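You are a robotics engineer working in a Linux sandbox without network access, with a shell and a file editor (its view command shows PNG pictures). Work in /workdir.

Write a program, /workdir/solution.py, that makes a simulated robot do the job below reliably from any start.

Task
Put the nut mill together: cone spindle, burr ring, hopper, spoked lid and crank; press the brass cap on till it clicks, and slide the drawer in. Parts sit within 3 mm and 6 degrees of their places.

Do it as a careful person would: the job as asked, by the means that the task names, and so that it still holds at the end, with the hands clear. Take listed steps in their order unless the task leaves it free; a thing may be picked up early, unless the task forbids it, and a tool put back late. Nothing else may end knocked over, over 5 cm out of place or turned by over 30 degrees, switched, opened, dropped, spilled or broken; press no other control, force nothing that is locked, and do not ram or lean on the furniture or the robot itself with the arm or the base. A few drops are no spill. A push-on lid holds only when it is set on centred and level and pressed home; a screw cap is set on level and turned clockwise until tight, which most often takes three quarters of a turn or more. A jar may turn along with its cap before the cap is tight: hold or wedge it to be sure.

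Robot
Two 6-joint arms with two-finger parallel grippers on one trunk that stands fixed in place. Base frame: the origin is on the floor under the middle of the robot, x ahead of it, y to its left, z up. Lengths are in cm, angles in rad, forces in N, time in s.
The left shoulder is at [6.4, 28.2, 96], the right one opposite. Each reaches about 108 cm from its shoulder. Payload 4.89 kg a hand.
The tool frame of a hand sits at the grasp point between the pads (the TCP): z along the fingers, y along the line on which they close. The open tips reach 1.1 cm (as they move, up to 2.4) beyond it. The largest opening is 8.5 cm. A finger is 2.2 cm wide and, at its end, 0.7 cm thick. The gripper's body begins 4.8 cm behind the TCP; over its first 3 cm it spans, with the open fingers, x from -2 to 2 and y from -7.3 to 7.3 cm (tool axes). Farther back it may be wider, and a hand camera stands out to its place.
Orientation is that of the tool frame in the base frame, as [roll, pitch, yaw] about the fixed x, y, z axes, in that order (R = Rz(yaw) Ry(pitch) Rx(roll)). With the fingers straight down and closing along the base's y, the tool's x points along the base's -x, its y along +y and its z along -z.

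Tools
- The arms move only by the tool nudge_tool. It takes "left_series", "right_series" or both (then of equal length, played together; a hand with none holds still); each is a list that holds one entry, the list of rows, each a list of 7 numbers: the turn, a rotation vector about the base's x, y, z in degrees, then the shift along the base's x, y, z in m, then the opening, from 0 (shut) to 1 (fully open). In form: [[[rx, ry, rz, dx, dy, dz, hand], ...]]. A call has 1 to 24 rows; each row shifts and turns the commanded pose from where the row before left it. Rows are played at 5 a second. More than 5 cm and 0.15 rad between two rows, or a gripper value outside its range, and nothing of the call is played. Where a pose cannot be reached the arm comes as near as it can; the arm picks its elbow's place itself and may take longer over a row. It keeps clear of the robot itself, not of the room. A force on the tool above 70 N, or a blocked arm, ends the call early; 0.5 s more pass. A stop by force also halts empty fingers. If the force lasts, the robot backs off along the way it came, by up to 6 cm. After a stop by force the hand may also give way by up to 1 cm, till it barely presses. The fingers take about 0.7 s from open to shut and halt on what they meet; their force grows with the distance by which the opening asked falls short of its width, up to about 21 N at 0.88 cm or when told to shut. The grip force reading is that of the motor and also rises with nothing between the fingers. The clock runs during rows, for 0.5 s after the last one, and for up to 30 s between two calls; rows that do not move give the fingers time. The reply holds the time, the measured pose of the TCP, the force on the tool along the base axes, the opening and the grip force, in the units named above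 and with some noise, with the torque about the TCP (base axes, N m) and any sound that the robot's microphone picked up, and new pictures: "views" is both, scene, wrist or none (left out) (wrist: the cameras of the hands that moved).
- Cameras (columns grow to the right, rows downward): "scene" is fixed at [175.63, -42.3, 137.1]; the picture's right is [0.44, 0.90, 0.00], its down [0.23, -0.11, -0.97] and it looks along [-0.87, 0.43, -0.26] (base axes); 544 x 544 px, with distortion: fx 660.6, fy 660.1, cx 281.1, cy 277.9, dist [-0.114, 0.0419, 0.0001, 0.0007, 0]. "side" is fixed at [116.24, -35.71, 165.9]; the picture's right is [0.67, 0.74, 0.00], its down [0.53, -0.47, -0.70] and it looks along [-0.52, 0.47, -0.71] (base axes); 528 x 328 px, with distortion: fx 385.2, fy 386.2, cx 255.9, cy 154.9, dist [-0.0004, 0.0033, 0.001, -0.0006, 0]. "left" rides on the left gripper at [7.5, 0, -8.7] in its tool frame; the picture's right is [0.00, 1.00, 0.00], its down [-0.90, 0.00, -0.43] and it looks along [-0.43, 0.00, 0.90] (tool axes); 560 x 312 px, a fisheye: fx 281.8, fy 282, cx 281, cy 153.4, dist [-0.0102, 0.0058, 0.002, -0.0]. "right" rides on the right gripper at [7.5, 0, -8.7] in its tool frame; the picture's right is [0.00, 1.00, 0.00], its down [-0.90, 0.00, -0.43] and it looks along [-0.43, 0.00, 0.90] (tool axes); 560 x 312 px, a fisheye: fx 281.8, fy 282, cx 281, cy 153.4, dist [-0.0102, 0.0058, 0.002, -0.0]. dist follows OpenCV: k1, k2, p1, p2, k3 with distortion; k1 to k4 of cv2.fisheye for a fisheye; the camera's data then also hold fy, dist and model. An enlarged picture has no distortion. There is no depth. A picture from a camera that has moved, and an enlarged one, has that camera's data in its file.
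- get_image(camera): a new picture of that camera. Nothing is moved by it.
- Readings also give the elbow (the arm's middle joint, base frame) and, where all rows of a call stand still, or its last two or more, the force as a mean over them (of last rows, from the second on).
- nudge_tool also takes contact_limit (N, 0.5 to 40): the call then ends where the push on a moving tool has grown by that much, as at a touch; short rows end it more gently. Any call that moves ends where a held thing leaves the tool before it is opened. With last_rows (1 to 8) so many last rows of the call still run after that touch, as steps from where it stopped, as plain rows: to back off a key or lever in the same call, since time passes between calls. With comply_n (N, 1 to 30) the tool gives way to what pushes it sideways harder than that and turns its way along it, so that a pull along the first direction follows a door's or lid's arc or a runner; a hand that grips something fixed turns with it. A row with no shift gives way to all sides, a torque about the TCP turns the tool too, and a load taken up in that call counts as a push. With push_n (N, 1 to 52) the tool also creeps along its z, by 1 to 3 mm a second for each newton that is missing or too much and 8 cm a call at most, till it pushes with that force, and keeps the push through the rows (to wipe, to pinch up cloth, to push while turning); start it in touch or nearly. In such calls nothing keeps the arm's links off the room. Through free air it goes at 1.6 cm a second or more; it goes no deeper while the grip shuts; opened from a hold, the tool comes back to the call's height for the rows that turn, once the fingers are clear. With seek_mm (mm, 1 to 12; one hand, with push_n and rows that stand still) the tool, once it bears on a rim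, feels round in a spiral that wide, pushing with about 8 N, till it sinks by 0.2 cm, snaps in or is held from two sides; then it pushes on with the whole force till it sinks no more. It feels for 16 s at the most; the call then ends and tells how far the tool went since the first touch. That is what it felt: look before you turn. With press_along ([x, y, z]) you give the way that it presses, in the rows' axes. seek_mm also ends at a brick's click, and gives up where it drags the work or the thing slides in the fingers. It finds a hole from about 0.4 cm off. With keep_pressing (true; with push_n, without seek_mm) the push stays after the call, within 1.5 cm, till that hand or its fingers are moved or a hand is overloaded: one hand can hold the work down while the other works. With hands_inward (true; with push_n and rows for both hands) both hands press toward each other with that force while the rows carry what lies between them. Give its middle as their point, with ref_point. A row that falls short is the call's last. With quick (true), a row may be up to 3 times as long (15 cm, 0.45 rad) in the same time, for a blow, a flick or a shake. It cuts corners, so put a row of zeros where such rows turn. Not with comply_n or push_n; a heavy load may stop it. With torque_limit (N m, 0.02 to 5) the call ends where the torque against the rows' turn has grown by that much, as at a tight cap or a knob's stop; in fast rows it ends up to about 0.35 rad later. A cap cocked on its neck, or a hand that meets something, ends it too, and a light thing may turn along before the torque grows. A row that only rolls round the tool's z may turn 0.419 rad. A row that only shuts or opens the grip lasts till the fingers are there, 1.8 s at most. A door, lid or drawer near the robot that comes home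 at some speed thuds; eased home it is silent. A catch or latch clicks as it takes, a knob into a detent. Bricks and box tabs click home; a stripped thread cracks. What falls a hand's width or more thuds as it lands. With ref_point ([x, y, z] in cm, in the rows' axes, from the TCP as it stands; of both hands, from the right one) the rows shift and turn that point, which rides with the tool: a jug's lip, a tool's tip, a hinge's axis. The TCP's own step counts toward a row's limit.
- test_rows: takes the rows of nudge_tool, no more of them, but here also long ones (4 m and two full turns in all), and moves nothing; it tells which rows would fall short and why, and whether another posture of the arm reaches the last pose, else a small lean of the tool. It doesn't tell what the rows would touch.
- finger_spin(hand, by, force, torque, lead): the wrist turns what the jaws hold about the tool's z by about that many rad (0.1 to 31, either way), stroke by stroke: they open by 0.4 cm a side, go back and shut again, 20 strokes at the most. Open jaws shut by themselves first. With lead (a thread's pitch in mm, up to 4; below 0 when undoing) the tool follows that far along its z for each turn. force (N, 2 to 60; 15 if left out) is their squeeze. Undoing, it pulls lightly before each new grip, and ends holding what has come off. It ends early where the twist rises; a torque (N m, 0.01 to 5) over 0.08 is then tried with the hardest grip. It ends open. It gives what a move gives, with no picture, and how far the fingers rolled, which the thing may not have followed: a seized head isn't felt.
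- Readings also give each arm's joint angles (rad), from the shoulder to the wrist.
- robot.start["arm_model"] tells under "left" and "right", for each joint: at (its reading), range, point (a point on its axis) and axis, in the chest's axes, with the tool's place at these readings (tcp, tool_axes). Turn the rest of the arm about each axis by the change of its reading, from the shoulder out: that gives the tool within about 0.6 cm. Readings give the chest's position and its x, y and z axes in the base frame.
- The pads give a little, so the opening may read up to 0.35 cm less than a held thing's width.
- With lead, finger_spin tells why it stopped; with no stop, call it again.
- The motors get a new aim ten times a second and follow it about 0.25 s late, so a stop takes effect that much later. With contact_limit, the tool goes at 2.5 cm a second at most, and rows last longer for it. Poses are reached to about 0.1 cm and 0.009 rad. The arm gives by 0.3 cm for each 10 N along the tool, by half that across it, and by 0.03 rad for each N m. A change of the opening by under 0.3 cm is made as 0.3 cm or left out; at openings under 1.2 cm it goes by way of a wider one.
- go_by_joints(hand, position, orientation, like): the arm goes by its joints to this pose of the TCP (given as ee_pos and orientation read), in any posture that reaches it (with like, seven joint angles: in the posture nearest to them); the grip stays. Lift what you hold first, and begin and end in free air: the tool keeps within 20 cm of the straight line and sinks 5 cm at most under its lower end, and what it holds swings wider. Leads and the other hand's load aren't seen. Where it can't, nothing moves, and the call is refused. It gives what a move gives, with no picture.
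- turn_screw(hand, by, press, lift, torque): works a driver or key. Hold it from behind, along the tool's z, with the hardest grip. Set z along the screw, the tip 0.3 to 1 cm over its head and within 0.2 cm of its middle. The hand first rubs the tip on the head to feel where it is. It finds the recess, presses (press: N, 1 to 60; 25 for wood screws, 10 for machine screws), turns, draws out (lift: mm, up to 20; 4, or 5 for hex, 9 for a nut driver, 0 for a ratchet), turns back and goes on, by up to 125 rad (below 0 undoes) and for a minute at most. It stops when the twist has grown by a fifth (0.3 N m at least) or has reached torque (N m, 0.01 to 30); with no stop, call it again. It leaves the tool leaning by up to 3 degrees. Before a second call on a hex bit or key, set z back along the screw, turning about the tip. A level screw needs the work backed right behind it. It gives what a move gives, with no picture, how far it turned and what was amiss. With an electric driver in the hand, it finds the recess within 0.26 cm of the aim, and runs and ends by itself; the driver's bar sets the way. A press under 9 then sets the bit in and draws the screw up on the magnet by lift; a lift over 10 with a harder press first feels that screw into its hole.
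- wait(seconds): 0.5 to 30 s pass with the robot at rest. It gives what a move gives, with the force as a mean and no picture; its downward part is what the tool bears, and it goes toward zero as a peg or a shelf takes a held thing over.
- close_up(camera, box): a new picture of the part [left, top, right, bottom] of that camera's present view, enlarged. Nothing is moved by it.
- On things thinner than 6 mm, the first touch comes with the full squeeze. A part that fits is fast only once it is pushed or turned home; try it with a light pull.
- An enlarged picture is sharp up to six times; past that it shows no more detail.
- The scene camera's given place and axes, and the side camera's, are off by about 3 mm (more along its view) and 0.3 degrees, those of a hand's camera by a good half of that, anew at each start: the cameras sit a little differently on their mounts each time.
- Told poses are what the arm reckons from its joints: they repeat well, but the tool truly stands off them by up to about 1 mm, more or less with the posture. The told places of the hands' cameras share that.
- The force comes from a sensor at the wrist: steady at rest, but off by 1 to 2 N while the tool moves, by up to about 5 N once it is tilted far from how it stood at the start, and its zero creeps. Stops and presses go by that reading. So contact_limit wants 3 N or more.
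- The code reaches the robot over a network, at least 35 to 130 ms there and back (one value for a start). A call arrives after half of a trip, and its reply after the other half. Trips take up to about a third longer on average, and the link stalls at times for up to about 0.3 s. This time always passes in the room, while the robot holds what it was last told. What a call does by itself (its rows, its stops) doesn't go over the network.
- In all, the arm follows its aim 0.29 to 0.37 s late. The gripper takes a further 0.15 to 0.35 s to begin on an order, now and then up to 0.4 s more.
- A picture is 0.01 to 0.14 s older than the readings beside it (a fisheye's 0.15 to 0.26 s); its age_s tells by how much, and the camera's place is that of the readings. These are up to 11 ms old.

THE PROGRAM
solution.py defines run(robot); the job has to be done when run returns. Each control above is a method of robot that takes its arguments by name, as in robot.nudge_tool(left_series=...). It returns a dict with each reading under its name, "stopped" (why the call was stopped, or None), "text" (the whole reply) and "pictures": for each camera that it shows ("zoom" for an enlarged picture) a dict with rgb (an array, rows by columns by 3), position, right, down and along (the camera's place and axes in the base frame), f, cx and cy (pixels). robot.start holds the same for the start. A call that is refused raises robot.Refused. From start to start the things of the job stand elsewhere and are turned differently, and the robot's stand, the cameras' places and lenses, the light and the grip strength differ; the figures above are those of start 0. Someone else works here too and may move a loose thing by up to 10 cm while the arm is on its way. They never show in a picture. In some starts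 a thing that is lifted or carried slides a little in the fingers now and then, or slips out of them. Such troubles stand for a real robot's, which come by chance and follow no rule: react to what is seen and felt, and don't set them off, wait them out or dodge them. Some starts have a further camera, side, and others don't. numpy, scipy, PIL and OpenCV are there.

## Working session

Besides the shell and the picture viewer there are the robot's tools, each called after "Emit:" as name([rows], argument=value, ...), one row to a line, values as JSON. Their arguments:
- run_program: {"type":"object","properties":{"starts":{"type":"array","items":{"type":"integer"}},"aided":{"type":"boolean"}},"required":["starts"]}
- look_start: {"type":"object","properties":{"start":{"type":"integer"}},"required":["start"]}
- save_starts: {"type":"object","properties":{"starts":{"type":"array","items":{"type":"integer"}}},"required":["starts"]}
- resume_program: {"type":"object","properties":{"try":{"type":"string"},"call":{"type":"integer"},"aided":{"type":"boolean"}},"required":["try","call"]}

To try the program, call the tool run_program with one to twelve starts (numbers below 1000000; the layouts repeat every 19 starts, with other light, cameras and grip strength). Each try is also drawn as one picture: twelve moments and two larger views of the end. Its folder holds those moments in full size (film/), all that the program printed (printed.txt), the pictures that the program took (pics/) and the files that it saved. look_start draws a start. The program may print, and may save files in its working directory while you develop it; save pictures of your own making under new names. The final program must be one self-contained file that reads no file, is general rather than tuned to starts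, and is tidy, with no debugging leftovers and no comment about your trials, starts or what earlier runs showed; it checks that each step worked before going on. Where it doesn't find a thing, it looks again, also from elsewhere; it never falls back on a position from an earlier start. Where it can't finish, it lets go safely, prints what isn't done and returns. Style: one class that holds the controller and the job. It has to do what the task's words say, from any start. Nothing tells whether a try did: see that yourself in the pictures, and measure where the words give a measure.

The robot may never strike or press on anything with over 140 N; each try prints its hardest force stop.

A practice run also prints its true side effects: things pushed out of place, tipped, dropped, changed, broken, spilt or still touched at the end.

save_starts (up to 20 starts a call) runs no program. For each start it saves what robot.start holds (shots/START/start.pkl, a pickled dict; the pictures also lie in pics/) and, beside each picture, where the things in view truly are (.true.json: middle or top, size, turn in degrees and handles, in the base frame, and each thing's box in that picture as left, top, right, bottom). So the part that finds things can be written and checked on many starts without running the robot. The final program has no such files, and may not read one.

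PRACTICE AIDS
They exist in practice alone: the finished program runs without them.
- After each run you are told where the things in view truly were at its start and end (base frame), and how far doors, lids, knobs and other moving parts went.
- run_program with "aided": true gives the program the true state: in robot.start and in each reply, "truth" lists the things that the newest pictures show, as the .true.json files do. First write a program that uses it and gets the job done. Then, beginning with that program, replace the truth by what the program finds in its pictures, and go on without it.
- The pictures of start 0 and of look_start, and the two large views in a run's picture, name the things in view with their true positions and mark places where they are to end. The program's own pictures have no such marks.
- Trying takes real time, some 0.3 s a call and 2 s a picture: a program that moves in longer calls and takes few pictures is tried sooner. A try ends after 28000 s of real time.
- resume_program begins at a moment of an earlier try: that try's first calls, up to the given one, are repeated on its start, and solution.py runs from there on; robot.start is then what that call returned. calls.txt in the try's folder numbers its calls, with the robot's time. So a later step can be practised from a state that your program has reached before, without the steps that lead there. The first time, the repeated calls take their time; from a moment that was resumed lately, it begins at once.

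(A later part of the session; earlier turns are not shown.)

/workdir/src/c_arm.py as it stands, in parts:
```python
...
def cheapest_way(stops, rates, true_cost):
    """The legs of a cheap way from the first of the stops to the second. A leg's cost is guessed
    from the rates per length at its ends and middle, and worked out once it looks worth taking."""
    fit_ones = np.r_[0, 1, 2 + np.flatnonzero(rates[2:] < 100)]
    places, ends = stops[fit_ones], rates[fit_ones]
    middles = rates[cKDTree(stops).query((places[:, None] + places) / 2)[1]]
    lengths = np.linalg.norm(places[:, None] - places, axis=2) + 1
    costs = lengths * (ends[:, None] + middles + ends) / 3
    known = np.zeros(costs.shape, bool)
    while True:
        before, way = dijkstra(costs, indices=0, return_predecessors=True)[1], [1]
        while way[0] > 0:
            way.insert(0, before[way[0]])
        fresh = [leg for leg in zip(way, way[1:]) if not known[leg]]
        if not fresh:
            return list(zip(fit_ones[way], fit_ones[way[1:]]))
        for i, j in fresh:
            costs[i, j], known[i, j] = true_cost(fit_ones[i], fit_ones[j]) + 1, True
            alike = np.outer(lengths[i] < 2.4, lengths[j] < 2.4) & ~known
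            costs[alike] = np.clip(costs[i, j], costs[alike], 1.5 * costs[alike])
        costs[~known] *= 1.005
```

View /workdir/pics/edge.png

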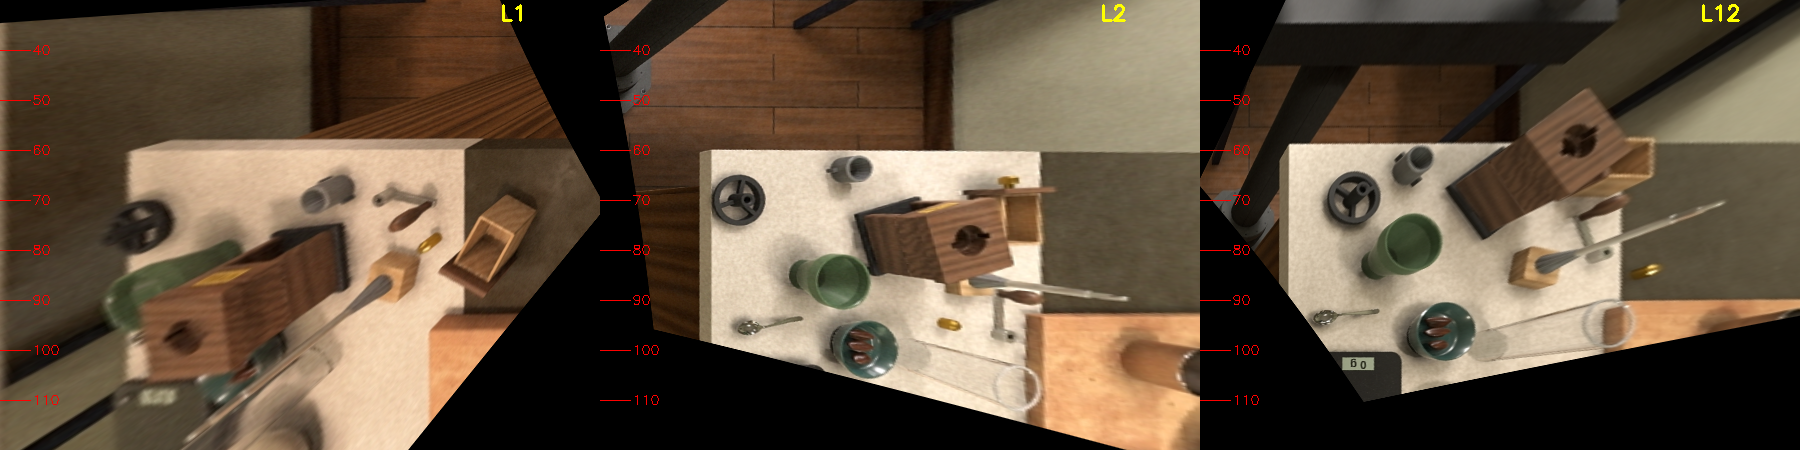

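```bash
cd /workdir; python3 - <<'E'
exec(open('/workdir/tools/ed.py').read())
s=open(C).read()
old='''    """The legs of a cheap way from the first of the stops to the second. A leg's cost is guessed
    from the rates per length at its ends and middle, and worked out once it looks worth taking."""
'''
new='''    """The legs of a cheap way from the first of the stops to the second. A leg's cost is guessed
    from the rates per length at its ends and middle, and worked out once it looks worth taking;
    a dear leg raises the guesses for its neighbours."""
'''
assert old in s
open(C,'w').write(s.replace(old,new))
E
rm -rf src_c17; cp -r src src_c17; ./mk.sh src/a_geometry.py src/b_vision.py src/c_arm.py src/d_job.py; rm -f log.txt; awk 'length>100' solution.py; python3 -c "import solution"; python3 -m pyflakes solution.py 2>&1 | head; md5sum solution.py; wc -l solution.py; diff src/c_arm.py src_c16/c_arm.py; rm -rf __pycache__
```

```text
python3.13: No module named pyflakes
52af7451b6f4419a8d21a76b4b158d34  solution.py
1969 solution.py
110,112c110,111
<     from the rates per length at its ends and middle, and worked out once it looks worth taking;
<     a dear leg raises the guesses for its neighbours."""
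<     fit_ones = np.r_[0, 1, 2 + np.flatnonzero(rates[2:] < 100)]
---
>     from the rates per length at its ends and middle, and worked out once it looks worth taking."""
>     fit_ones = np.r_[0, 1, 2 + np.argsort(rates[2:])[:300]]
127,128d125
<             alike = np.outer(lengths[i] < 2.4, lengths[j] < 2.4) & ~known
<             costs[alike] = np.clip(costs[i, j], costs[alike], 1.5 * costs[alike])
```

Emit:
run_program(starts=[222,223,224,225,226,227,228,229,230])

```text
start 222: the program ran to its end; ended at 1032 s after 443 calls; force stops 0; side effects: none; picture: runs/051_start222/film.png
truly, at the start (base frame, cm): nut mill case middle [63.9, 4.7, 94.2], turned -93.0 degrees; cone spindle middle [72.0, 17.2, 97.1], turned -95.0 degrees; burr ring middle [49.4, -7.3, 91.2], turned 117.0 degrees; hopper middle [61.3, -11.8, 92.7], turned -99.0 degrees; spoked lid middle [64.8, -26.0, 91.3], turned -157.0 degrees; crank middle [56.4, 26.7, 92.0], turned -106.0 degrees; mill drawer middle [50.2, 10.2, 92.2], turned 172.0 degrees; brass cap middle [54.6, 35.9, 90.9], turned -73.0 degrees; spindle block middle [72.0, 17.2, 90.9], turned -95.0 degrees; teaspoon middle [78.5, -22.0, 90.7], turned -82.0 degrees
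truly, at the end (base frame, cm): nut mill case middle [63.9, 4.7, 94.2], turned -93.0 degrees; cone spindle middle [63.8, 4.6, 101.7], turned -94.0 degrees; burr ring middle [63.9, 4.6, 98.5], turned 87.0 degrees; hopper middle [63.9, 4.7, 101.2], turned -105.0 degrees; spoked lid middle [63.8, 4.6, 104.6], turned -153.0 degrees; crank middle [63.6, 0.4, 107.8], turned -94.0 degrees; mill drawer middle [61.3, 4.8, 93.2], turned -93.0 degrees; brass cap middle [63.8, 4.5, 108.3], turned -75.0 degrees
truly, parts that move: hanging ring turns from -80 (shut) to 80 (open) degrees: -0 at the start, -0 to -0 on the way, -0 at the end; kitchen scale tare button slides from 0 (shut) to 2 (open) mm: -0 at the start, -0 to -0 on the way, -0 at the end
Setback: the hopper slipped out of the fingers.
Setback: the crank slipped out of the fingers.

start 223: the program ran to its end; ended at 594 s after 273 calls; force stops 0; side effects: none; picture: runs/051_start223/film.png
truly, at the start (base frame, cm): nut mill case middle [71.3, -6.5, 94.2], turned -105.0 degrees; cone spindle middle [84.3, 10.4, 97.1], turned -108.0 degrees; burr ring middle [58.0, -9.8, 91.2], turned -65.0 degrees; hopper middle [77.9, -28.7, 92.7], turned 19.0 degrees; spoked lid middle [62.9, -29.0, 91.3], turned 93.0 degrees; crank middle [87.4, 20.2, 92.0], turned 166.0 degrees; mill drawer middle [66.8, 17.9, 92.2], turned -70.0 degrees; brass cap middle [74.8, 29.5, 90.9], turned 113.0 degrees
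truly, at the end (base frame, cm): nut mill case middle [71.3, -6.5, 94.2], turned -105.0 degrees; cone spindle middle [71.3, -6.5, 101.7], turned -99.0 degrees; burr ring middle [71.3, -6.6, 98.5], turned -105.0 degrees; hopper middle [71.4, -6.6, 101.2], turned 12.0 degrees; spoked lid middle [71.3, -6.6, 104.6], turned 102.0 degrees; crank middle [71.9, -2.4, 107.8], turned 81.0 degrees; mill drawer middle [68.8, -5.8, 93.2], turned -105.0 degrees; brass cap middle [71.3, -6.5, 108.3], turned 103.0 degrees
truly, parts that move: hanging ring turns from -80 (shut) to 80 (open) degrees: -0 at the start, -0 to -0 on the way, -0 at the end; kitchen scale tare button slides from 0 (shut) to 2 (open) mm: -0 at the start, -0 to -0 on the way, -0 at the end

start 224: the program ran to its end; ended at 985 s after 426 calls; force stops 0; side effects: none; picture: runs/051_start224/film.png
truly, at the start (base frame, cm): nut mill case middle [64.7, -2.8, 94.2], turned 164.0 degrees; cone spindle middle [75.9, 15.2, 97.1], turned -97.0 degrees; burr ring middle [52.5, -30.4, 91.2], turned 103.0 degrees; hopper middle [73.3, -17.8, 92.7], turned -91.0 degrees; spoked lid middle [63.7, -31.2, 91.3], turned -18.0 degrees; crank middle [60.4, 10.2, 92.0], turned -16.0 degrees; mill drawer middle [63.0, 29.9, 92.2], turned 63.0 degrees; brass cap middle [60.5, 18.2, 90.9], turned 169.0 degrees
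truly, at the end (base frame, cm): nut mill case middle [64.8, -2.8, 94.2], turned -177.0 degrees; cone spindle middle [64.8, -2.8, 101.7], turned -87.0 degrees; burr ring middle [64.7, -2.7, 98.5], turned -177.0 degrees; hopper middle [64.8, -2.8, 101.2], turned -88.0 degrees; spoked lid middle [64.8, -2.8, 104.6], turned -13.0 degrees; crank middle [69.0, -2.6, 107.8], turned 3.0 degrees; mill drawer middle [64.8, -0.2, 93.2], turned -177.0 degrees; brass cap middle [64.9, -2.8, 108.3], turned 173.0 degrees
truly, parts that move: hanging ring turns from -80 (shut) to 80 (open) degrees: -0 at the start, -0 to -0 on the way, -0 at the end; kitchen scale tare button slides from 0 (shut) to 2 (open) mm: -0 at the start, -0 to -0 on the way, -0 at the end
Setback: the hopper slipped out of the fingers.
Setback: the lid slipped out of the fingers.

start 225: the program ran to its end; ended at 704 s after 329 calls; force stops 0; side effects: none; picture: runs/051_start225/film.png
truly, at the start (base frame, cm): nut mill case middle [87.7, 17.7, 94.2], turned -86.0 degrees; cone spindle middle [93.7, 33.5, 97.1], turned -111.0 degrees; burr ring middle [72.0, 10.5, 91.2], turned 97.0 degrees; hopper middle [89.1, 2.0, 92.7], turned -93.0 degrees; spoked lid middle [75.4, -9.6, 91.3], turned -157.0 degrees; crank middle [73.5, 52.0, 92.0], turned -124.0 degrees; mill drawer middle [78.4, 37.4, 92.2], turned -72.0 degrees; brass cap middle [72.6, 20.7, 90.9], turned 49.0 degrees
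truly, at the end (base frame, cm): nut mill case middle [87.7, 17.7, 94.2], turned -86.0 degrees; cone spindle middle [87.7, 17.6, 101.7], turned -90.0 degrees; burr ring middle [87.7, 17.7, 98.5], turned 94.0 degrees; hopper middle [87.7, 17.7, 101.2], turned -92.0 degrees; spoked lid middle [87.7, 17.7, 104.6], turned -160.0 degrees; crank middle [87.7, 13.5, 107.8], turned -90.0 degrees; mill drawer middle [85.2, 17.5, 93.2], turned -86.0 degrees; brass cap middle [87.7, 17.6, 108.3], turned 49.0 degrees
truly, parts that move: kitchen scale tare button slides from 0 (shut) to 2 (open) mm: -0 at the start, -0 to -0 on the way, -0 at the end
Setback: the hand met something.

start 226: the program ran to its end; ended at 607 s after 276 calls; force stops 0; side effects: none; picture: runs/051_start226/film.png
truly, at the start (base frame, cm): nut mill case middle [77.9, 17.6, 94.2], turned 170.0 degrees; cone spindle middle [83.4, 31.5, 97.1], turned -86.0 degrees; burr ring middle [80.0, -10.5, 91.2], turned 169.0 degrees; hopper middle [74.5, 2.0, 92.7], turned -91.0 degrees; spoked lid middle [60.6, -6.6, 91.3], turned -46.0 degrees; crank middle [77.1, 44.5, 92.0], turned 152.0 degrees; mill drawer middle [62.2, 27.0, 92.2], turned 176.0 degrees; brass cap middle [64.9, 45.0, 90.9], turned -56.0 degrees
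truly, at the end (base frame, cm): nut mill case middle [75.5, 17.8, 94.2], turned -171.0 degrees; cone spindle middle [75.5, 17.8, 101.7], turned -81.0 degrees; burr ring middle [75.5, 17.8, 98.5], turned -171.0 degrees; hopper middle [75.5, 17.7, 101.2], turned -82.0 degrees; spoked lid middle [75.5, 17.8, 104.6], turned -29.0 degrees; crank middle [71.3, 17.1, 107.8], turned -171.0 degrees; mill drawer middle [75.2, 20.3, 93.2], turned -171.0 degrees; brass cap middle [75.4, 17.8, 108.3], turned -62.0 degrees
truly, parts that move: kitchen scale tare button slides from 0 (shut) to 2 (open) mm: -0 at the start, -0 to -0 on the way, -0 at the end

start 227: the program ran to its end; ended at 766 s after 336 calls; force stops 0; side effects: none; picture: runs/051_start227/film.png
truly, at the start (base frame, cm): nut mill case middle [68.3, -3.3, 94.2], turned -68.0 degrees; cone spindle middle [68.0, 17.3, 97.1], turned -73.0 degrees; burr ring middle [53.7, -6.3, 91.2], turned -29.0 degrees; hopper middle [72.2, -26.2, 92.7], turned -148.0 degrees; spoked lid middle [57.1, -27.4, 91.3], turned 28.0 degrees; crank middle [63.2, 26.9, 92.0], turned -7.0 degrees; mill drawer middle [55.3, 14.9, 92.2], turned -17.0 degrees; brass cap middle [78.7, 10.8, 90.9], turned -95.0 degrees; spindle block middle [68.0, 17.3, 90.9], turned -73.0 degrees
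truly, at the end (base frame, cm): nut mill case middle [68.3, -3.2, 94.2], turned -68.0 degrees; cone spindle middle [68.4, -3.3, 101.7], turned -65.0 degrees; burr ring middle [68.3, -3.3, 98.5], turned -68.0 degrees; hopper middle [68.3, -3.3, 101.2], turned -139.0 degrees; spoked lid middle [68.4, -3.3, 104.6], turned 23.0 degrees; crank middle [70.1, -7.2, 107.8], turned -66.0 degrees; mill drawer middle [65.9, -4.1, 93.2], turned -68.0 degrees; brass cap middle [68.4, -3.4, 108.3], turned -101.0 degrees
truly, parts that move: hanging ring turns from -80 (shut) to 80 (open) degrees: -0 at the start, -0 to -0 on the way, -0 at the end; kitchen scale tare button slides from 0 (shut) to 2 (open) mm: -0 at the start, -0 to -0 on the way, -0 at the end
Setback: the hopper is not where it was.

start 228: the program ran to its end; ended at 823 s after 360 calls; force stops 0; side effects: none; picture: runs/051_start228/film.png
truly, at the start (base frame, cm): nut mill case middle [77.4, 12.2, 94.2], turned 154.0 degrees; cone spindle middle [80.7, 29.7, 97.1], turned -103.0 degrees; burr ring middle [85.3, -11.2, 91.2], turned 180.0 degrees; hopper middle [71.7, -3.0, 92.7], turned -90.0 degrees; spoked lid middle [70.2, -16.5, 91.3], turned 57.0 degrees; crank middle [71.1, 29.6, 92.0], turned 109.0 degrees; mill drawer middle [74.5, 49.8, 92.2], turned 117.0 degrees; brass cap middle [91.2, 15.6, 90.9], turned 156.0 degrees
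truly, at the end (base frame, cm): nut mill case middle [77.6, 12.2, 94.2], turned -146.0 degrees; cone spindle middle [77.5, 12.1, 101.7], turned -147.0 degrees; burr ring middle [77.6, 12.2, 98.5], turned -146.0 degrees; hopper middle [77.5, 12.2, 101.2], turned -80.0 degrees; spoked lid middle [77.6, 12.1, 104.6], turned 63.0 degrees; crank middle [74.0, 9.8, 107.8], turned -147.0 degrees; mill drawer middle [76.2, 14.3, 93.2], turned -146.0 degrees; brass cap middle [77.5, 12.1, 108.3], turned 161.0 degrees
truly, parts that move: kitchen scale tare button slides from 0 (shut) to 2 (open) mm: -0 at the start, -0 to -0 on the way, -0 at the end
Setback: the hopper slipped out of the fingers.

start 229: the program ran to its end; ended at 3425 s after 1067 calls; force stops 0; side effects: none; picture: runs/051_start229/film.png
truly, at the start (base frame, cm): nut mill case middle [80.0, 14.3, 94.2], turned -84.0 degrees; cone spindle middle [82.6, 30.9, 97.1], turned -104.0 degrees; burr ring middle [66.4, 19.2, 91.2], turned 50.0 degrees; hopper middle [79.7, -3.1, 92.7], turned 77.0 degrees; spoked lid middle [73.0, -18.2, 91.3], turned -28.0 degrees; crank middle [68.5, 33.0, 92.0], turned 77.0 degrees; mill drawer middle [75.3, 51.5, 92.2], turned 61.0 degrees; brass cap middle [76.5, 37.8, 90.9], turned -138.0 degrees
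truly, at the end (base frame, cm): nut mill case middle [80.0, 14.3, 94.2], turned -84.0 degrees; cone spindle middle [80.0, 14.3, 101.7], turned -83.0 degrees; burr ring middle [80.0, 14.2, 98.5], turned 96.0 degrees; hopper middle [80.0, 14.2, 101.2], turned 83.0 degrees; spoked lid middle [80.0, 14.3, 104.6], turned -22.0 degrees; crank middle [60.5, 30.3, 90.8], turned -11.0 degrees; mill drawer middle [75.3, 51.5, 92.2], turned 61.0 degrees; brass cap middle [76.5, 37.8, 90.9], turned -138.0 degrees
truly, parts that move: kitchen scale tare button slides from 0 (shut) to 2 (open) mm: -0 at the start, -0 to -0 on the way, -0 at the end
Setback: the crank does not go in.
Setback: the crank is not to be seen.
Setback: the crank is not to be seen.
Setback: the crank is not to be seen.
Setback: the crank is not to be seen.
Setback: the crank is not to be seen.
Setback: the crank is not to be seen.
Setback: the crank is not to be seen.
Setback: the crank is not to be seen.
Setback: the crank is not to be seen.
Setback: the crank is not to be seen.
Setback: the crank is not to be seen.
Not done: mounting the crank, mounting the cap, mounting the drawer, shutting the drawer

start 230: the program ran to its end; ended at 577 s after 269 calls; force stops 0; side effects: none; picture: runs/051_start230/film.png
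truly, at the start (base frame, cm): nut mill case middle [76.1, 8.0, 94.2], turned -74.0 degrees; cone spindle middle [84.2, 21.7, 97.1], turned -89.0 degrees; burr ring middle [63.0, -1.8, 91.2], turned -87.0 degrees; hopper middle [83.9, -9.5, 92.7], turned -81.0 degrees; spoked lid middle [69.1, -23.5, 91.3], turned 138.0 degrees; crank middle [91.4, 29.1, 92.0], turned 180.0 degrees; mill drawer middle [70.9, 27.0, 92.2], turned -87.0 degrees; brass cap middle [93.4, 18.1, 90.9], turned 118.0 degrees
truly, at the end (base frame, cm): nut mill case middle [76.1, 8.0, 94.2], turned -74.0 degrees; cone spindle middle [76.1, 8.1, 101.7], turned -74.0 degrees; burr ring middle [76.2, 8.0, 98.5], turned -74.0 degrees; hopper middle [76.2, 8.0, 101.2], turned -78.0 degrees; spoked lid middle [76.2, 8.1, 104.6], turned 135.0 degrees; crank middle [75.0, 12.2, 107.8], turned 107.0 degrees; mill drawer middle [73.7, 7.2, 93.2], turned -74.0 degrees; brass cap middle [76.1, 8.2, 108.3], turned 119.0 degrees
truly, parts that move: kitchen scale tare button slides from 0 (shut) to 2 (open) mm: -0 at the start, -0 to -0 on the way, -0 at the end
```

```bash
cd /workdir; ls runs/051_start229 | head; cat runs/051_start229/printed.txt | head -20; ls runs/051_start229/pics | wc -l; awk '{print substr($0,1,150)}' runs/051_start229/calls.txt | sed -n 175,300p; ls -la --time-style=full-iso runs/051_start2*/film.png
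```

```text
calls.txt
film
film.png
pics
printed.txt
solution.py
Setback: the crank does not go in.
Setback: the crank is not to be seen.
Setback: the crank is not to be seen.
Setback: the crank is not to be seen.
Setback: the crank is not to be seen.
Setback: the crank is not to be seen.
Setback: the crank is not to be seen.
Setback: the crank is not to be seen.
Setback: the crank is not to be seen.
Setback: the crank is not to be seen.
Setback: the crank is not to be seen.
Setback: the crank is not to be seen.
Not done: mounting the crank, mounting the cap, mounting the drawer, shutting the drawer
960
175 399.9 s close_up
176 401.4 s nudge_tool
177 403.6 s nudge_tool
178 405.5 s nudge_tool
179 405.6 s close_up
180 406.3 s close_up
181 411.1 s nudge_tool
182 411.3 s close_up
183 414.2 s close_up
184 414.9 s close_up
185 421.9 s nudge_tool
186 422.1 s close_up
187 422.8 s close_up
188 423.5 s close_up
189 427.4 s nudge_tool
190 427.5 s close_up
191 428.1 s close_up
192 428.6 s close_up
193 431.9 s nudge_tool
194 432.9 s nudge_tool
195 434.0 s nudge_tool
196 435.2 s nudge_tool
197 438.1 s nudge_tool
198 439.7 s nudge_tool
199 439.9 s close_up
200 441.5 s nudge_tool
201 443.8 s nudge_tool
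202 445.4 s nudge_tool
203 445.5 s close_up
204 447.1 s nudge_tool
205 449.3 s nudge_tool
206 451.0 s nudge_tool
207 451.1 s close_up
208 455.6 s close_up
209 461.4 s nudge_tool
210 465.3 s nudge_tool
211 466.9 s nudge_tool
212 467.1 s close_up
213 472.6 s nudge_tool
214 474.8 s nudge_tool
215 476.4 s nudge_tool
216 476.6 s close_up
217 478.3 s nudge_tool
218 480.6 s nudge_tool
219 482.2 s nudge_tool
220 482.4 s close_up
221 484.1 s nudge_tool
222 486.3 s nudge_tool
223 487.9 s nudge_tool
224 488.0 s close_up
225 489.8 s nudge_tool
226 491.9 s nudge_tool
227 493.6 s nudge_tool
228 493.7 s close_up
229 495.5 s nudge_tool
230 497.8 s nudge_tool
231 499.5 s nudge_tool
232 499.6 s close_up
233 505.4 s nudge_tool
234 507.8 s nudge_tool
235 509.4 s nudge_tool
236 509.6 s close_up
237 511.6 s nudge_tool
238 513.9 s nudge_tool
239 515.5 s nudge_tool
240 515.6 s close_up
241 517.9 s nudge_tool
242 520.0 s nudge_tool
243 521.7 s nudge_tool
244 521.8 s close_up
245 523.8 s nudge_tool
246 526.0 s nudge_tool
247 527.6 s nudge_tool
248 527.8 s close_up
249 529.8 s nudge_tool
250 532.0 s nudge_tool
251 533.6 s nudge_tool
252 533.8 s close_up
253 539.9 s nudge_tool
254 544.3 s nudge_tool
255 549.7 s nudge_tool
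256 549.9 s close_up
257 553.3 s close_up
258 558.8 s nudge_tool
259 563.9 s nudge_tool
260 565.9 s nudge_tool
261 568.3 s nudge_tool
262 570.5 s nudge_tool
263 574.2 s nudge_tool
264 578.8 s nudge_tool
265 579.0 s close_up
266 581.2 s nudge_tool
267 581.3 s close_up
268 583.6 s nudge_tool
269 583.7 s close_up
270 586.0 s nudge_tool
271 586.1 s close_up
272 588.4 s nudge_tool
273 588.5 s close_up
274 590.8 s nudge_tool
275 590.9 s close_up
276 593.0 s nudge_tool
277 593.1 s close_up
278 595.4 s nudge_tool
279 595.5 s close_up
280 597.7 s nudge_tool
281 597.9 s close_up
282 599.9 s nudge_tool
283 600.0 s close_up
284 602.5 s nudge_tool
285 602.7 s close_up
286 608.4 s nudge_tool
287 613.0 s nudge_tool
288 615.4 s nudge_tool
289 615.5 s close_up
290 618.0 s nudge_tool
291 618.1 s close_up
292 620.4 s nudge_tool
293 620.5 s close_up
294 622.6 s nudge_tool
295 622.7 s close_up
296 625.0 s nudge_tool
297 625.1 s close_up
298 627.6 s nudge_tool
299 627.7 s close_up
300 629.8 s nudge_tool
-rw-r--r-- 1 agent agent 1267597 1970-01-01 00:00:00.000000000 +0000 runs/051_start222/film.png
-rw-r--r-- 1 agent agent 1166380 1970-01-01 00:00:00.000000000 +0000 runs/051_start223/film.png
-rw-r--r-- 1 agent agent 1255279 1970-01-01 00:00:00.000000000 +0000 runs/051_start224/film.png
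-rw-r--r-- 1 agent agent 1237442 1970-01-01 00:00:00.000000000 +0000 runs/051_start225/film.png
-rw-r--r-- 1 agent agent 1225866 1970-01-01 00:00:00.000000000 +0000 runs/051_start226/film.png
-rw-r--r-- 1 agent agent 1264239 1970-01-01 00:00:00.000000000 +0000 runs/051_start227/film.png
-rw-r--r-- 1 agent agent 1226924 1970-01-01 00:00:00.000000000 +0000 runs/051_start228/film.png
-rw-r--r-- 1 agent agent 1238643 1970-01-01 00:00:00.000000000 +0000 runs/051_start229/film.png
-rw-r--r-- 1 agent agent 1237167 1970-01-01 00:00:00.000000000 +0000 runs/051_start230/film.png
```

View /workdir/runs/051_start229/film.png

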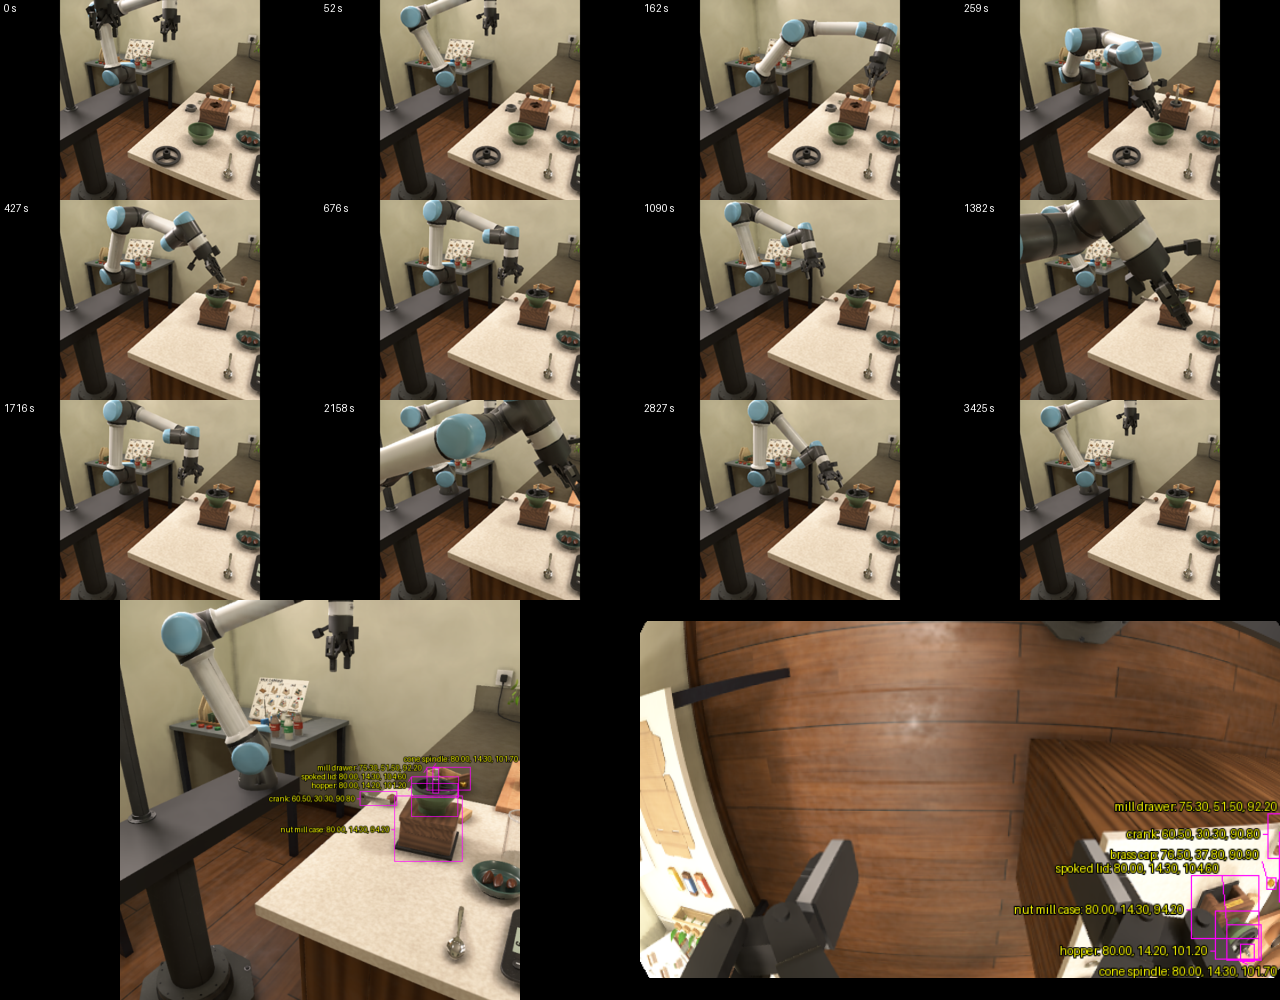

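```bash
cd /workdir; ls runs/051_start229/pics | grep png | sed -n 60,125p | tr '\n' ' '; grep -n "def " src/d_job.py | awk -F'def ' '{printf "%s%s ", $1, $2}' | sed 's/([^)]*):/;/g' | tr -s ' ' | cut -c1-3000; cat tools/tile.py
```

```text
1042_zoom.png 1044_zoom.png 1046_zoom.png 1048_zoom.png 1050_zoom.png 1052_zoom.png 1054_zoom.png 1056_zoom.png 1058_zoom.png 1060_zoom.png 1065_zoom.png 1067_zoom.png 1069_zoom.png 1071_zoom.png 1073_zoom.png 1075_zoom.png 1077_zoom.png 1079_zoom.png 1081_zoom.png 1083_zoom.png 1085_zoom.png 1088_zoom.png 108_zoom.png 1090_zoom.png 1092_zoom.png 1094_zoom.png 1096_zoom.png 1098_zoom.png 109_zoom.png 1100_zoom.png 1102_zoom.png 1104_zoom.png 1106_zoom.png 1108_zoom.png 1110_zoom.png 1112_zoom.png 1114_zoom.png 1116_zoom.png 1118_zoom.png 1120_zoom.png 1122_zoom.png 1125_zoom.png 1127_zoom.png 1129_zoom.png 1131_zoom.png 1133_zoom.png 1135_zoom.png 113_zoom.png 117_zoom.png 122_zoom.png 124_zoom.png 125_zoom.png 136_zoom.png 137_zoom.png 142_zoom.png 147_zoom.png 151_zoom.png 152_zoom.png 155_zoom.png 156_zoom.png 157_zoom.png 167_zoom.png 168_zoom.png 172_zoom.png 176_zoom.png 180_zoom.png 13:tilts_near; 17:flipped; 86:hold_for; 96:holds_on; 108:turning_grips; 122:rests; 131:a_dozen; 135:overlap; 141:from_afar; 151: __init__; 176: tool; 182: finger_gap; 185: play; 207: keep_track; 219: move; 222: feel; 226: ease; 231: set_fingers; 235: bodies; 238: clearance; 248: risk; 266: room_around; 270: hazard; 280: strain; 294: route; 318: travel; 335: park; 338: use; 348: picture; 359: zoom; 371: view_of; 374: calibrate; 386: survey; 406: find_case; 422: take_stock; 448: map_clutter; 455: match; 467: fallen; 474: leads; 488: find_lost; 504: examine; 518: best_matches; 522: verdict; 528: make_out; 549: vantage; 575: measure(self, name, view, spread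, frame=None, slides=()): 595: shift_mill; 598: sight_mill; 608: sight_case; 613: find_front; 624: plan; 633: worst; 658: reach; 674: grasp; 685: pick_up; 692: measure_load; 705: let_go; 711: withdraw; 715: insert; 731: put_down; 741: put_back; 749: crowding; 755: times_put; 760: free_spots; 775: awkwardness; 786: relay_goals; 810: plan_relay; 823: relay; 837: next_part; 841: supposing; 849: foresee; 867: choose_stand; 897: drag_case; 913: lookout; 921: best_lookout; 936: way_in; 942: goals; 952: plan_seating; 956: plan_mount; 964: plan_push; 967: sight_spindle; 974: line_up; 998: make_room; 1012: make_ready; 1029: mount; 1052: clicked; 1055: press; 1061: centre_top; 1070: press_cap_home; 1079: inspect; 1085: off_place; 1088: seated; 1094: install; 1109: shut_drawer; 1127: work; 1142: recover; 1156: noting_setbacks; 1162: assemble; 1176:run; 
import sys,pickle,cv2,numpy as np
out,cols=sys.argv[1],int(sys.argv[2]); ims=[]
for f in sys.argv[3:]:
    if f.endswith('.pkl'): im=pickle.load(open(f,'rb'))[0]['rgb'][...,::-1].copy()
    else: im=cv2.imread(f)
    cv2.putText(im,f.split('/')[-1][:-4],(4,14),0,0.5,(0,0,255),1)
    ims.append(im)
H=max(i.shape[0] for i in ims);W=max(i.shape[1] for i in ims)
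ims=[cv2.copyMakeBorder(i,0,H-i.shape[0],0,W-i.shape[1],0) for i in ims]
while len(ims)%cols: ims.append(np.zeros_like(ims[0]))
cv2.imwrite(out,np.vstack([np.hstack(ims[i:i+cols]) for i in range(0,len(ims),cols)]))
```

```bash
cd /workdir; sed -n 400,640p src/d_job.py
```

```text
                            self.calibrate()
                        if self.opening < FULL_OPENING:
                            self.set_fingers(FULL_OPENING)
                        views.append(self.picture([128, 0, 434, 306]))
        return views

    def find_case(self, views):
        """Forgets the loose parts and finds the case. What is mounted on it goes along."""
        model, before = SHAPES["case"], self.parts.get("case")
        layer = fuser([flatten(view, []) for view in views])
        leads, load = search(layer, model, np.eye(4), YAWS["case"], 3, before), {}
        if self.mounted:
            load = {name: inverse(before) @ self.parts[name] for name in self.mounted}
            quarters = [round(bearing((inverse(pose) @ before)[:3, 0]) / 90) for pose in leads]
            leads = [before] + [pose @ turn(z=90 * n) for pose, n in zip(leads, quarters)]
        fits = [from_afar("case", pose, views, [(SHAPES[name], pose @ load[name]) for name in load])
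                for pose in leads]
        case, support = min(fits, key=by_support)
        if support < 0.5:
            raise Setback("the case is not to be seen")
        self.parts = {"case": case, **{name: case @ load[name] for name in load}}

    def take_stock(self):
        """Finds the case, the loose parts and whatever else stands on the counter."""
        views = self.survey()
        self.last_seen.update(self.parts)
        self.find_case(views)
        flat_views = [flatten(view, self.bodies()) for view in views]
        layer = fuser(flat_views)
        for name in YAWS:
            if name not in (*self.parts, *self.disturbed, "spindle"):
                for pose in search(layer, SHAPES[name], np.eye(4), YAWS[name]):
                    found = from_afar(name, pose, views, self.bodies())
                    if found.support > 0.58 and not overlap((SHAPES[name], pose), self.bodies()):
                        self.parts[name] = found.pose
                        break
        if "block" in self.parts and "spindle" not in self.disturbed:
            self.parts.setdefault("spindle", self.parts["block"] @ IN_THE_BLOCK)
        if self.work_area is None:
            points = [apply(pose, model.skin)[:, :2] for model, pose in self.bodies()]
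            self.work_area = cv2.convexHull(np.float32(np.vstack(points)))
        points = raised_points(flat_views, layer)
        self.map_clutter(points)
        for name in SEATS:
            if name not in self.parts:
                self.find_lost(name, views, layer)
                self.map_clutter(points)

    def map_clutter(self, points):
        """What stands up from the counter and is not a known part is taken to be solid."""
        for model, pose in self.bodies():
            points = points[solid_distance(model.bounds, apply(inverse(pose), points)) > 1.5]
        columns = np.vstack([solid_things(points) - drop * UP for drop in range(13)])
        self.clutter = cKDTree(np.unique(columns[columns[:, 2] > COUNTER], axis=0))

    def match(self, name, pose, views, spread):
        """Fits a part that may lie in any way. Its colours count toward the support, and
        standing in the counter or in another part counts against it."""
        model, others = SHAPES[name], self.bodies(name)
        frame = shift(*apply(pose, middle_of(model))) @ turn(z=bearing(pose[:3, 2]))
        found = fit(model, pose, views, spread, frame, others)
        if overlap((model, found.pose), others, -0.4):
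            return Fit(found.pose, 0.0)
        paint = paint_likeness(model, found.pose, views, others)
        sunk = np.clip(COUNTER - 0.25 - apply(found.pose, model.skin)[:, 2].min(), 0, 1)
        return Fit(found.pose, found.support * (0.6 + 0.4 * paint) * (1 - sunk))

    def fallen(self, name, pose):
        """Where a part would come to rest if it sank straight down from that pose."""
        model, others = SHAPES[name], self.bodies(name)
        height = apply(pose, model.skin)[:, 2].min() - COUNTER
        way = raised(pose, *np.linspace(0, -height, int(abs(height) / 0.2) + 2))
        return next((pose for pose in way if overlap((model, pose), others, -0.1)), way[-1])

    def leads(self, name, layer):
        """Poses in which a lost part may be: on the counter, on something low, or in a seat."""
        model, last = SHAPES[name], self.last_seen.get(name)
        leads = [pose for way in rests(name, True) for pose in search(layer, model, *way, 3, last)]
        leads += [self.fallen(name, shift(z=2.5) @ pose) for pose in leads
                  if overlap((model, pose), self.bodies(), -0.3)]
        if last is not None:
            leads.append(self.fallen(name, upright(last) if lean(last) < 25 else last))
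        if name == self.next_part():
            leads.append(self.parts["case"] @ SEATS[name].place)
        if name == "spindle" and "block" in self.parts:
            leads.append(self.parts["block"] @ IN_THE_BLOCK)
        return leads

    def find_lost(self, name, views, layer):
        """Looks closely at the places where the part seems likeliest to lie."""
        model, tried, best = SHAPES[name], [], Fit(np.eye(4), 0.0)
        leads = [self.match(name, pose, nearest(views, pose), (0.2, 0.2, 0.1, 3, 3, 3))
                 for pose in self.leads(name, layer)]
        for pose, support in sorted(leads, key=by_support):
            if len(tried) == 4 or best.support > max(support + 0.05, SURELY_THERE):
                break
            place = apply(pose, middle_of(model))
            if all(np.linalg.norm((place - other)[:2]) > 2 for other in tried):
                tried.append(place)
                best = min(best, self.examine(name, pose), key=by_support)
        if best.support < SURELY_THERE:
            raise Setback(f"the {name} is not to be seen")
        self.parts[name] = best.pose

    def examine(self, name, guess):
        """Looks at that place from several sides, and makes out how the part lies there."""
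        model, others, views = SHAPES[name], self.bodies(name), []
        self.parts[name], place = guess, apply(guess, middle_of(model))
        rings = (7, 18), (12, 18), (8, 26), (14, 32)
        eyes = np.vstack([place + compass(radius, 30) + height * UP for radius, height in rings])
        seen = np.array([unhidden(apply(guess, model.skin), eye, others).mean() for eye in eyes])
        eyes = eyes[seen > 0.8 * seen.max()]
        while len(eyes) and len(views) < 3 and self.vantage(eyes, place):
            views.append(self.zoom(place + compass(radius_of(model) + 1.5, 45)))
            eyes = eyes[np.linalg.norm((eyes - views[-1].camera[:3, 3])[:, :2], axis=1) > 9]
        del self.parts[name]
        return self.make_out(name, guess, views) if views else Fit(guess, 0.0)

    def best_matches(self, name, seeds, views, spread, count):
        fits = [self.match(name, seed, views, spread) for seed in seeds]
        return [pose for pose, _ in sorted(fits, key=by_support)[:count]]

    def verdict(self, name, poses, views):
        """The best of the poses. Its support is that in the middling view."""
        pose, = self.best_matches(name, poses, views, (0.1, 0.1, 0.1, 6, 4, 3), 1)
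        fits = [self.match(name, pose, [view], (0.06, 0.06, 0.06, 0, 0, 0)) for view in views]
        return Fit(pose, np.median([found.support for found in fits]))

    def make_out(self, name, guess, views):
        """Fits the part in all the ways it can rest, and if none fits well, as if it leant on
        something."""
        model = SHAPES[name]
        spot = shift(*apply(guess, middle_of(model))[:2], COUNTER)
        resting = [spot @ turn(z=yaw) @ rest for rest, yaws in rests(name) for yaw in a_dozen(yaws)]
        rocked = [guess @ turn(*by) for by in [(0, 0, 0), *compass(10, 60)]]
        poses = self.best_matches(name, resting, views, (0.6, 0.6, 0.05, 0, 0, 8), 4)
        poses += self.best_matches(name, rocked, views, (0.4, 0.4, 0.3, 3, 3, 4), 2)
        found = self.verdict(name, poses, views)
        if found.support >= SURELY_THERE:
            return found
        level = turn(z=bearing(guess[:3, 0]))
        poses = [self.fallen(name, shift(z=3) @ spot @ laid(model, turn(*by) @ level))
                 for angle in PROPPED[name] for by in compass(angle, 30)]
        poses = self.best_matches(name, poses, views, (0.6, 0.6, 0.4, 6, 6, 6), 8)
        poses = self.best_matches(name, poses, views, (0.2, 0.2, 0.2, 10, 6, 6), 2)
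        poses = [pose @ turn(z=roll) for pose in poses for roll in a_dozen(YAWS[name])]
        poses = self.best_matches(name, poses, views, (0.1, 0.1, 0.1, 4, 2, 4), 3)
        return min(found, self.verdict(name, poses, views), key=by_support)

    def vantage(self, eyes, point):
        """Takes a hand's camera to the handiest of the places, with the point in its view.
        Returns whether one of them can be reached safely."""
        options = []
        tools = np.array([shift(*eye) @ hand_turn(heading, tilt) @ shift(*-CAMERA[:3, 3])
                          for eye in eyes for heading in ROUND for tilt in (0, 25, 45, 60)])
        seen = unit(np.array([apply(inverse(tool @ CAMERA), point) for tool in tools]))
        off = np.hypot(seen[:, 0] / 0.5, (seen[:, 1] + 0.1) / 0.25)
        tools, off = tools[off < 1], off[off < 1]
        liking = 0.3 * off ** 2 + np.linalg.norm(tools[:, :3, 3] - point, axis=1) / 15
        for hand in SIDE:
            openings = FULL_OPENING, self.readings[hand + "_opening"]
            balls = np.vstack([hand_balls(opening) for opening in openings])
            cost = self.risk(hand, tools, balls + [0, 0, 0, 0.7], self.bodies(), 2.5)
            swing = winding(hand, tools) - winding(hand, self.aim[None])
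            cost += liking + (np.abs(swing) / 150 if hand == self.hand else 1.5)
            options.append((cost.min(), hand, tools[cost.argmin()]))
        cost, hand, tool = min(options, key=lambda option: option[0])
        if cost > RISK_ALLOWED + 3:
            return False
        self.use(hand)
        self.travel(tool)
        if self.opening < FULL_OPENING:
            self.set_fingers(FULL_OPENING)
        return True

    def measure(self, name, view, spread, frame=None, slides=()):
        """Fits a part to the view, starting from where it is thought to be. A loose part that
        does not fit well there is looked for after each of the slides, and then farther off."""
        pose, model, others = self.parts[name], SHAPES[name], self.bodies(name)
        frame = shift(*pose[:3, 3]) if frame is None else frame
        found = fit(model, pose, [view], spread, frame, others)
        for slide in slides:
            if found.support < 0.95:
                slid = fit(model, slide @ pose, [view], spread, frame, others)
                found = slid if slid.support > found.support + 0.04 else found
        if found.support < 0.7 and name not in self.mounted:
            wider = fit(model, pose, [view], 3 * np.array(spread), frame, others)
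            found = wider if wider.support > max(found.support + 0.08, 0.7) else found
        if found.support < 0.55:
            self.disturbed.add(name)
            raise Setback(f"the {name} is not where it was")
        if name == "ring":  # One lug's far edge fits the other edge of the model's nearly as well.
            found = fit(model, found.pose, [view], (0.02, 0.02, 0.02, 0, 0, 18), None, others)
        return found.pose

    def shift_mill(self, motion):
        self.parts.update({part: motion @ self.parts[part] for part in ("case", *self.mounted)})

    def sight_mill(self, name, view, spread, frame=None):
        """Measures a part of the mill. The rest of it is taken to be off by as much."""
        pose = self.measure(name, view, spread, frame)
        motion = pose @ inverse(self.parts[name])
        if name != "case":
            point = (pose if frame is None else frame)[:3, 3]
            motion = shift(*apply(motion, point) - point)
        self.shift_mill(motion)
        self.parts[name] = pose

    def sight_case(self):
        view = self.view_of("case")
        self.sight_mill("case", view, (0.25, 0.25, 0.1, 0, 0, 1.5))
        return view

    def find_front(self):
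        """The case looks the same both ways round from above; its label tells the front."""
        eyes = [(x, y, z) for x in (-16, 16) for y in (-5, 0, 5) for z in (24, 28)]
        if not self.vantage(apply(self.parts["case"], eyes), apply(self.parts["case"], (0, 0, 6))):
            raise Setback("the front of the case is not to be seen")
        view = self.sight_case()
        self.parts["case"] = max((self.parts["case"] @ turn(z=yaw) for yaw in (0, 180)),
                                 key=lambda pose: paint_likeness(SHAPES["case"], pose, [view]))

    # ------------------------------------------------------------ handling

    def plan(self, name, grip, goals, way_in=lambda tool: [tool], later=0.0):
        """The hand, the hold and the goal with the least risk, both here and at the goal.
        Ways that were tried before are liked less.
        way_in: gives the poses that lead to one of the tool. later: a cost for each goal."""
        pose, others = self.parts[name], self.bodies(name)
        shut = hand_balls(grip.width + 0.4)
        both = np.vstack([shut, hand_balls(grip.opening)])
        all_holds, liking = holds_on(grip, pose)

        def worst(hand, ways, balls, bodies, shunned=0):
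            risks = self.risk(hand, np.concatenate(ways), balls, bodies, shunned=shunned)
            return risks.reshape(len(ways), -1).max(axis=1)

        options = [(np.inf, Plan(self.hand, grip, np.eye(4), goals[0], np.inf))]
        for hand in SIDE:
            downs = [raised(tool, 0, 2, 4.5, 7) for tool in pose @ all_holds]
            here = worst(hand, downs, both, [*others, (SHAPES[name], pose)], len(others)) + liking
```

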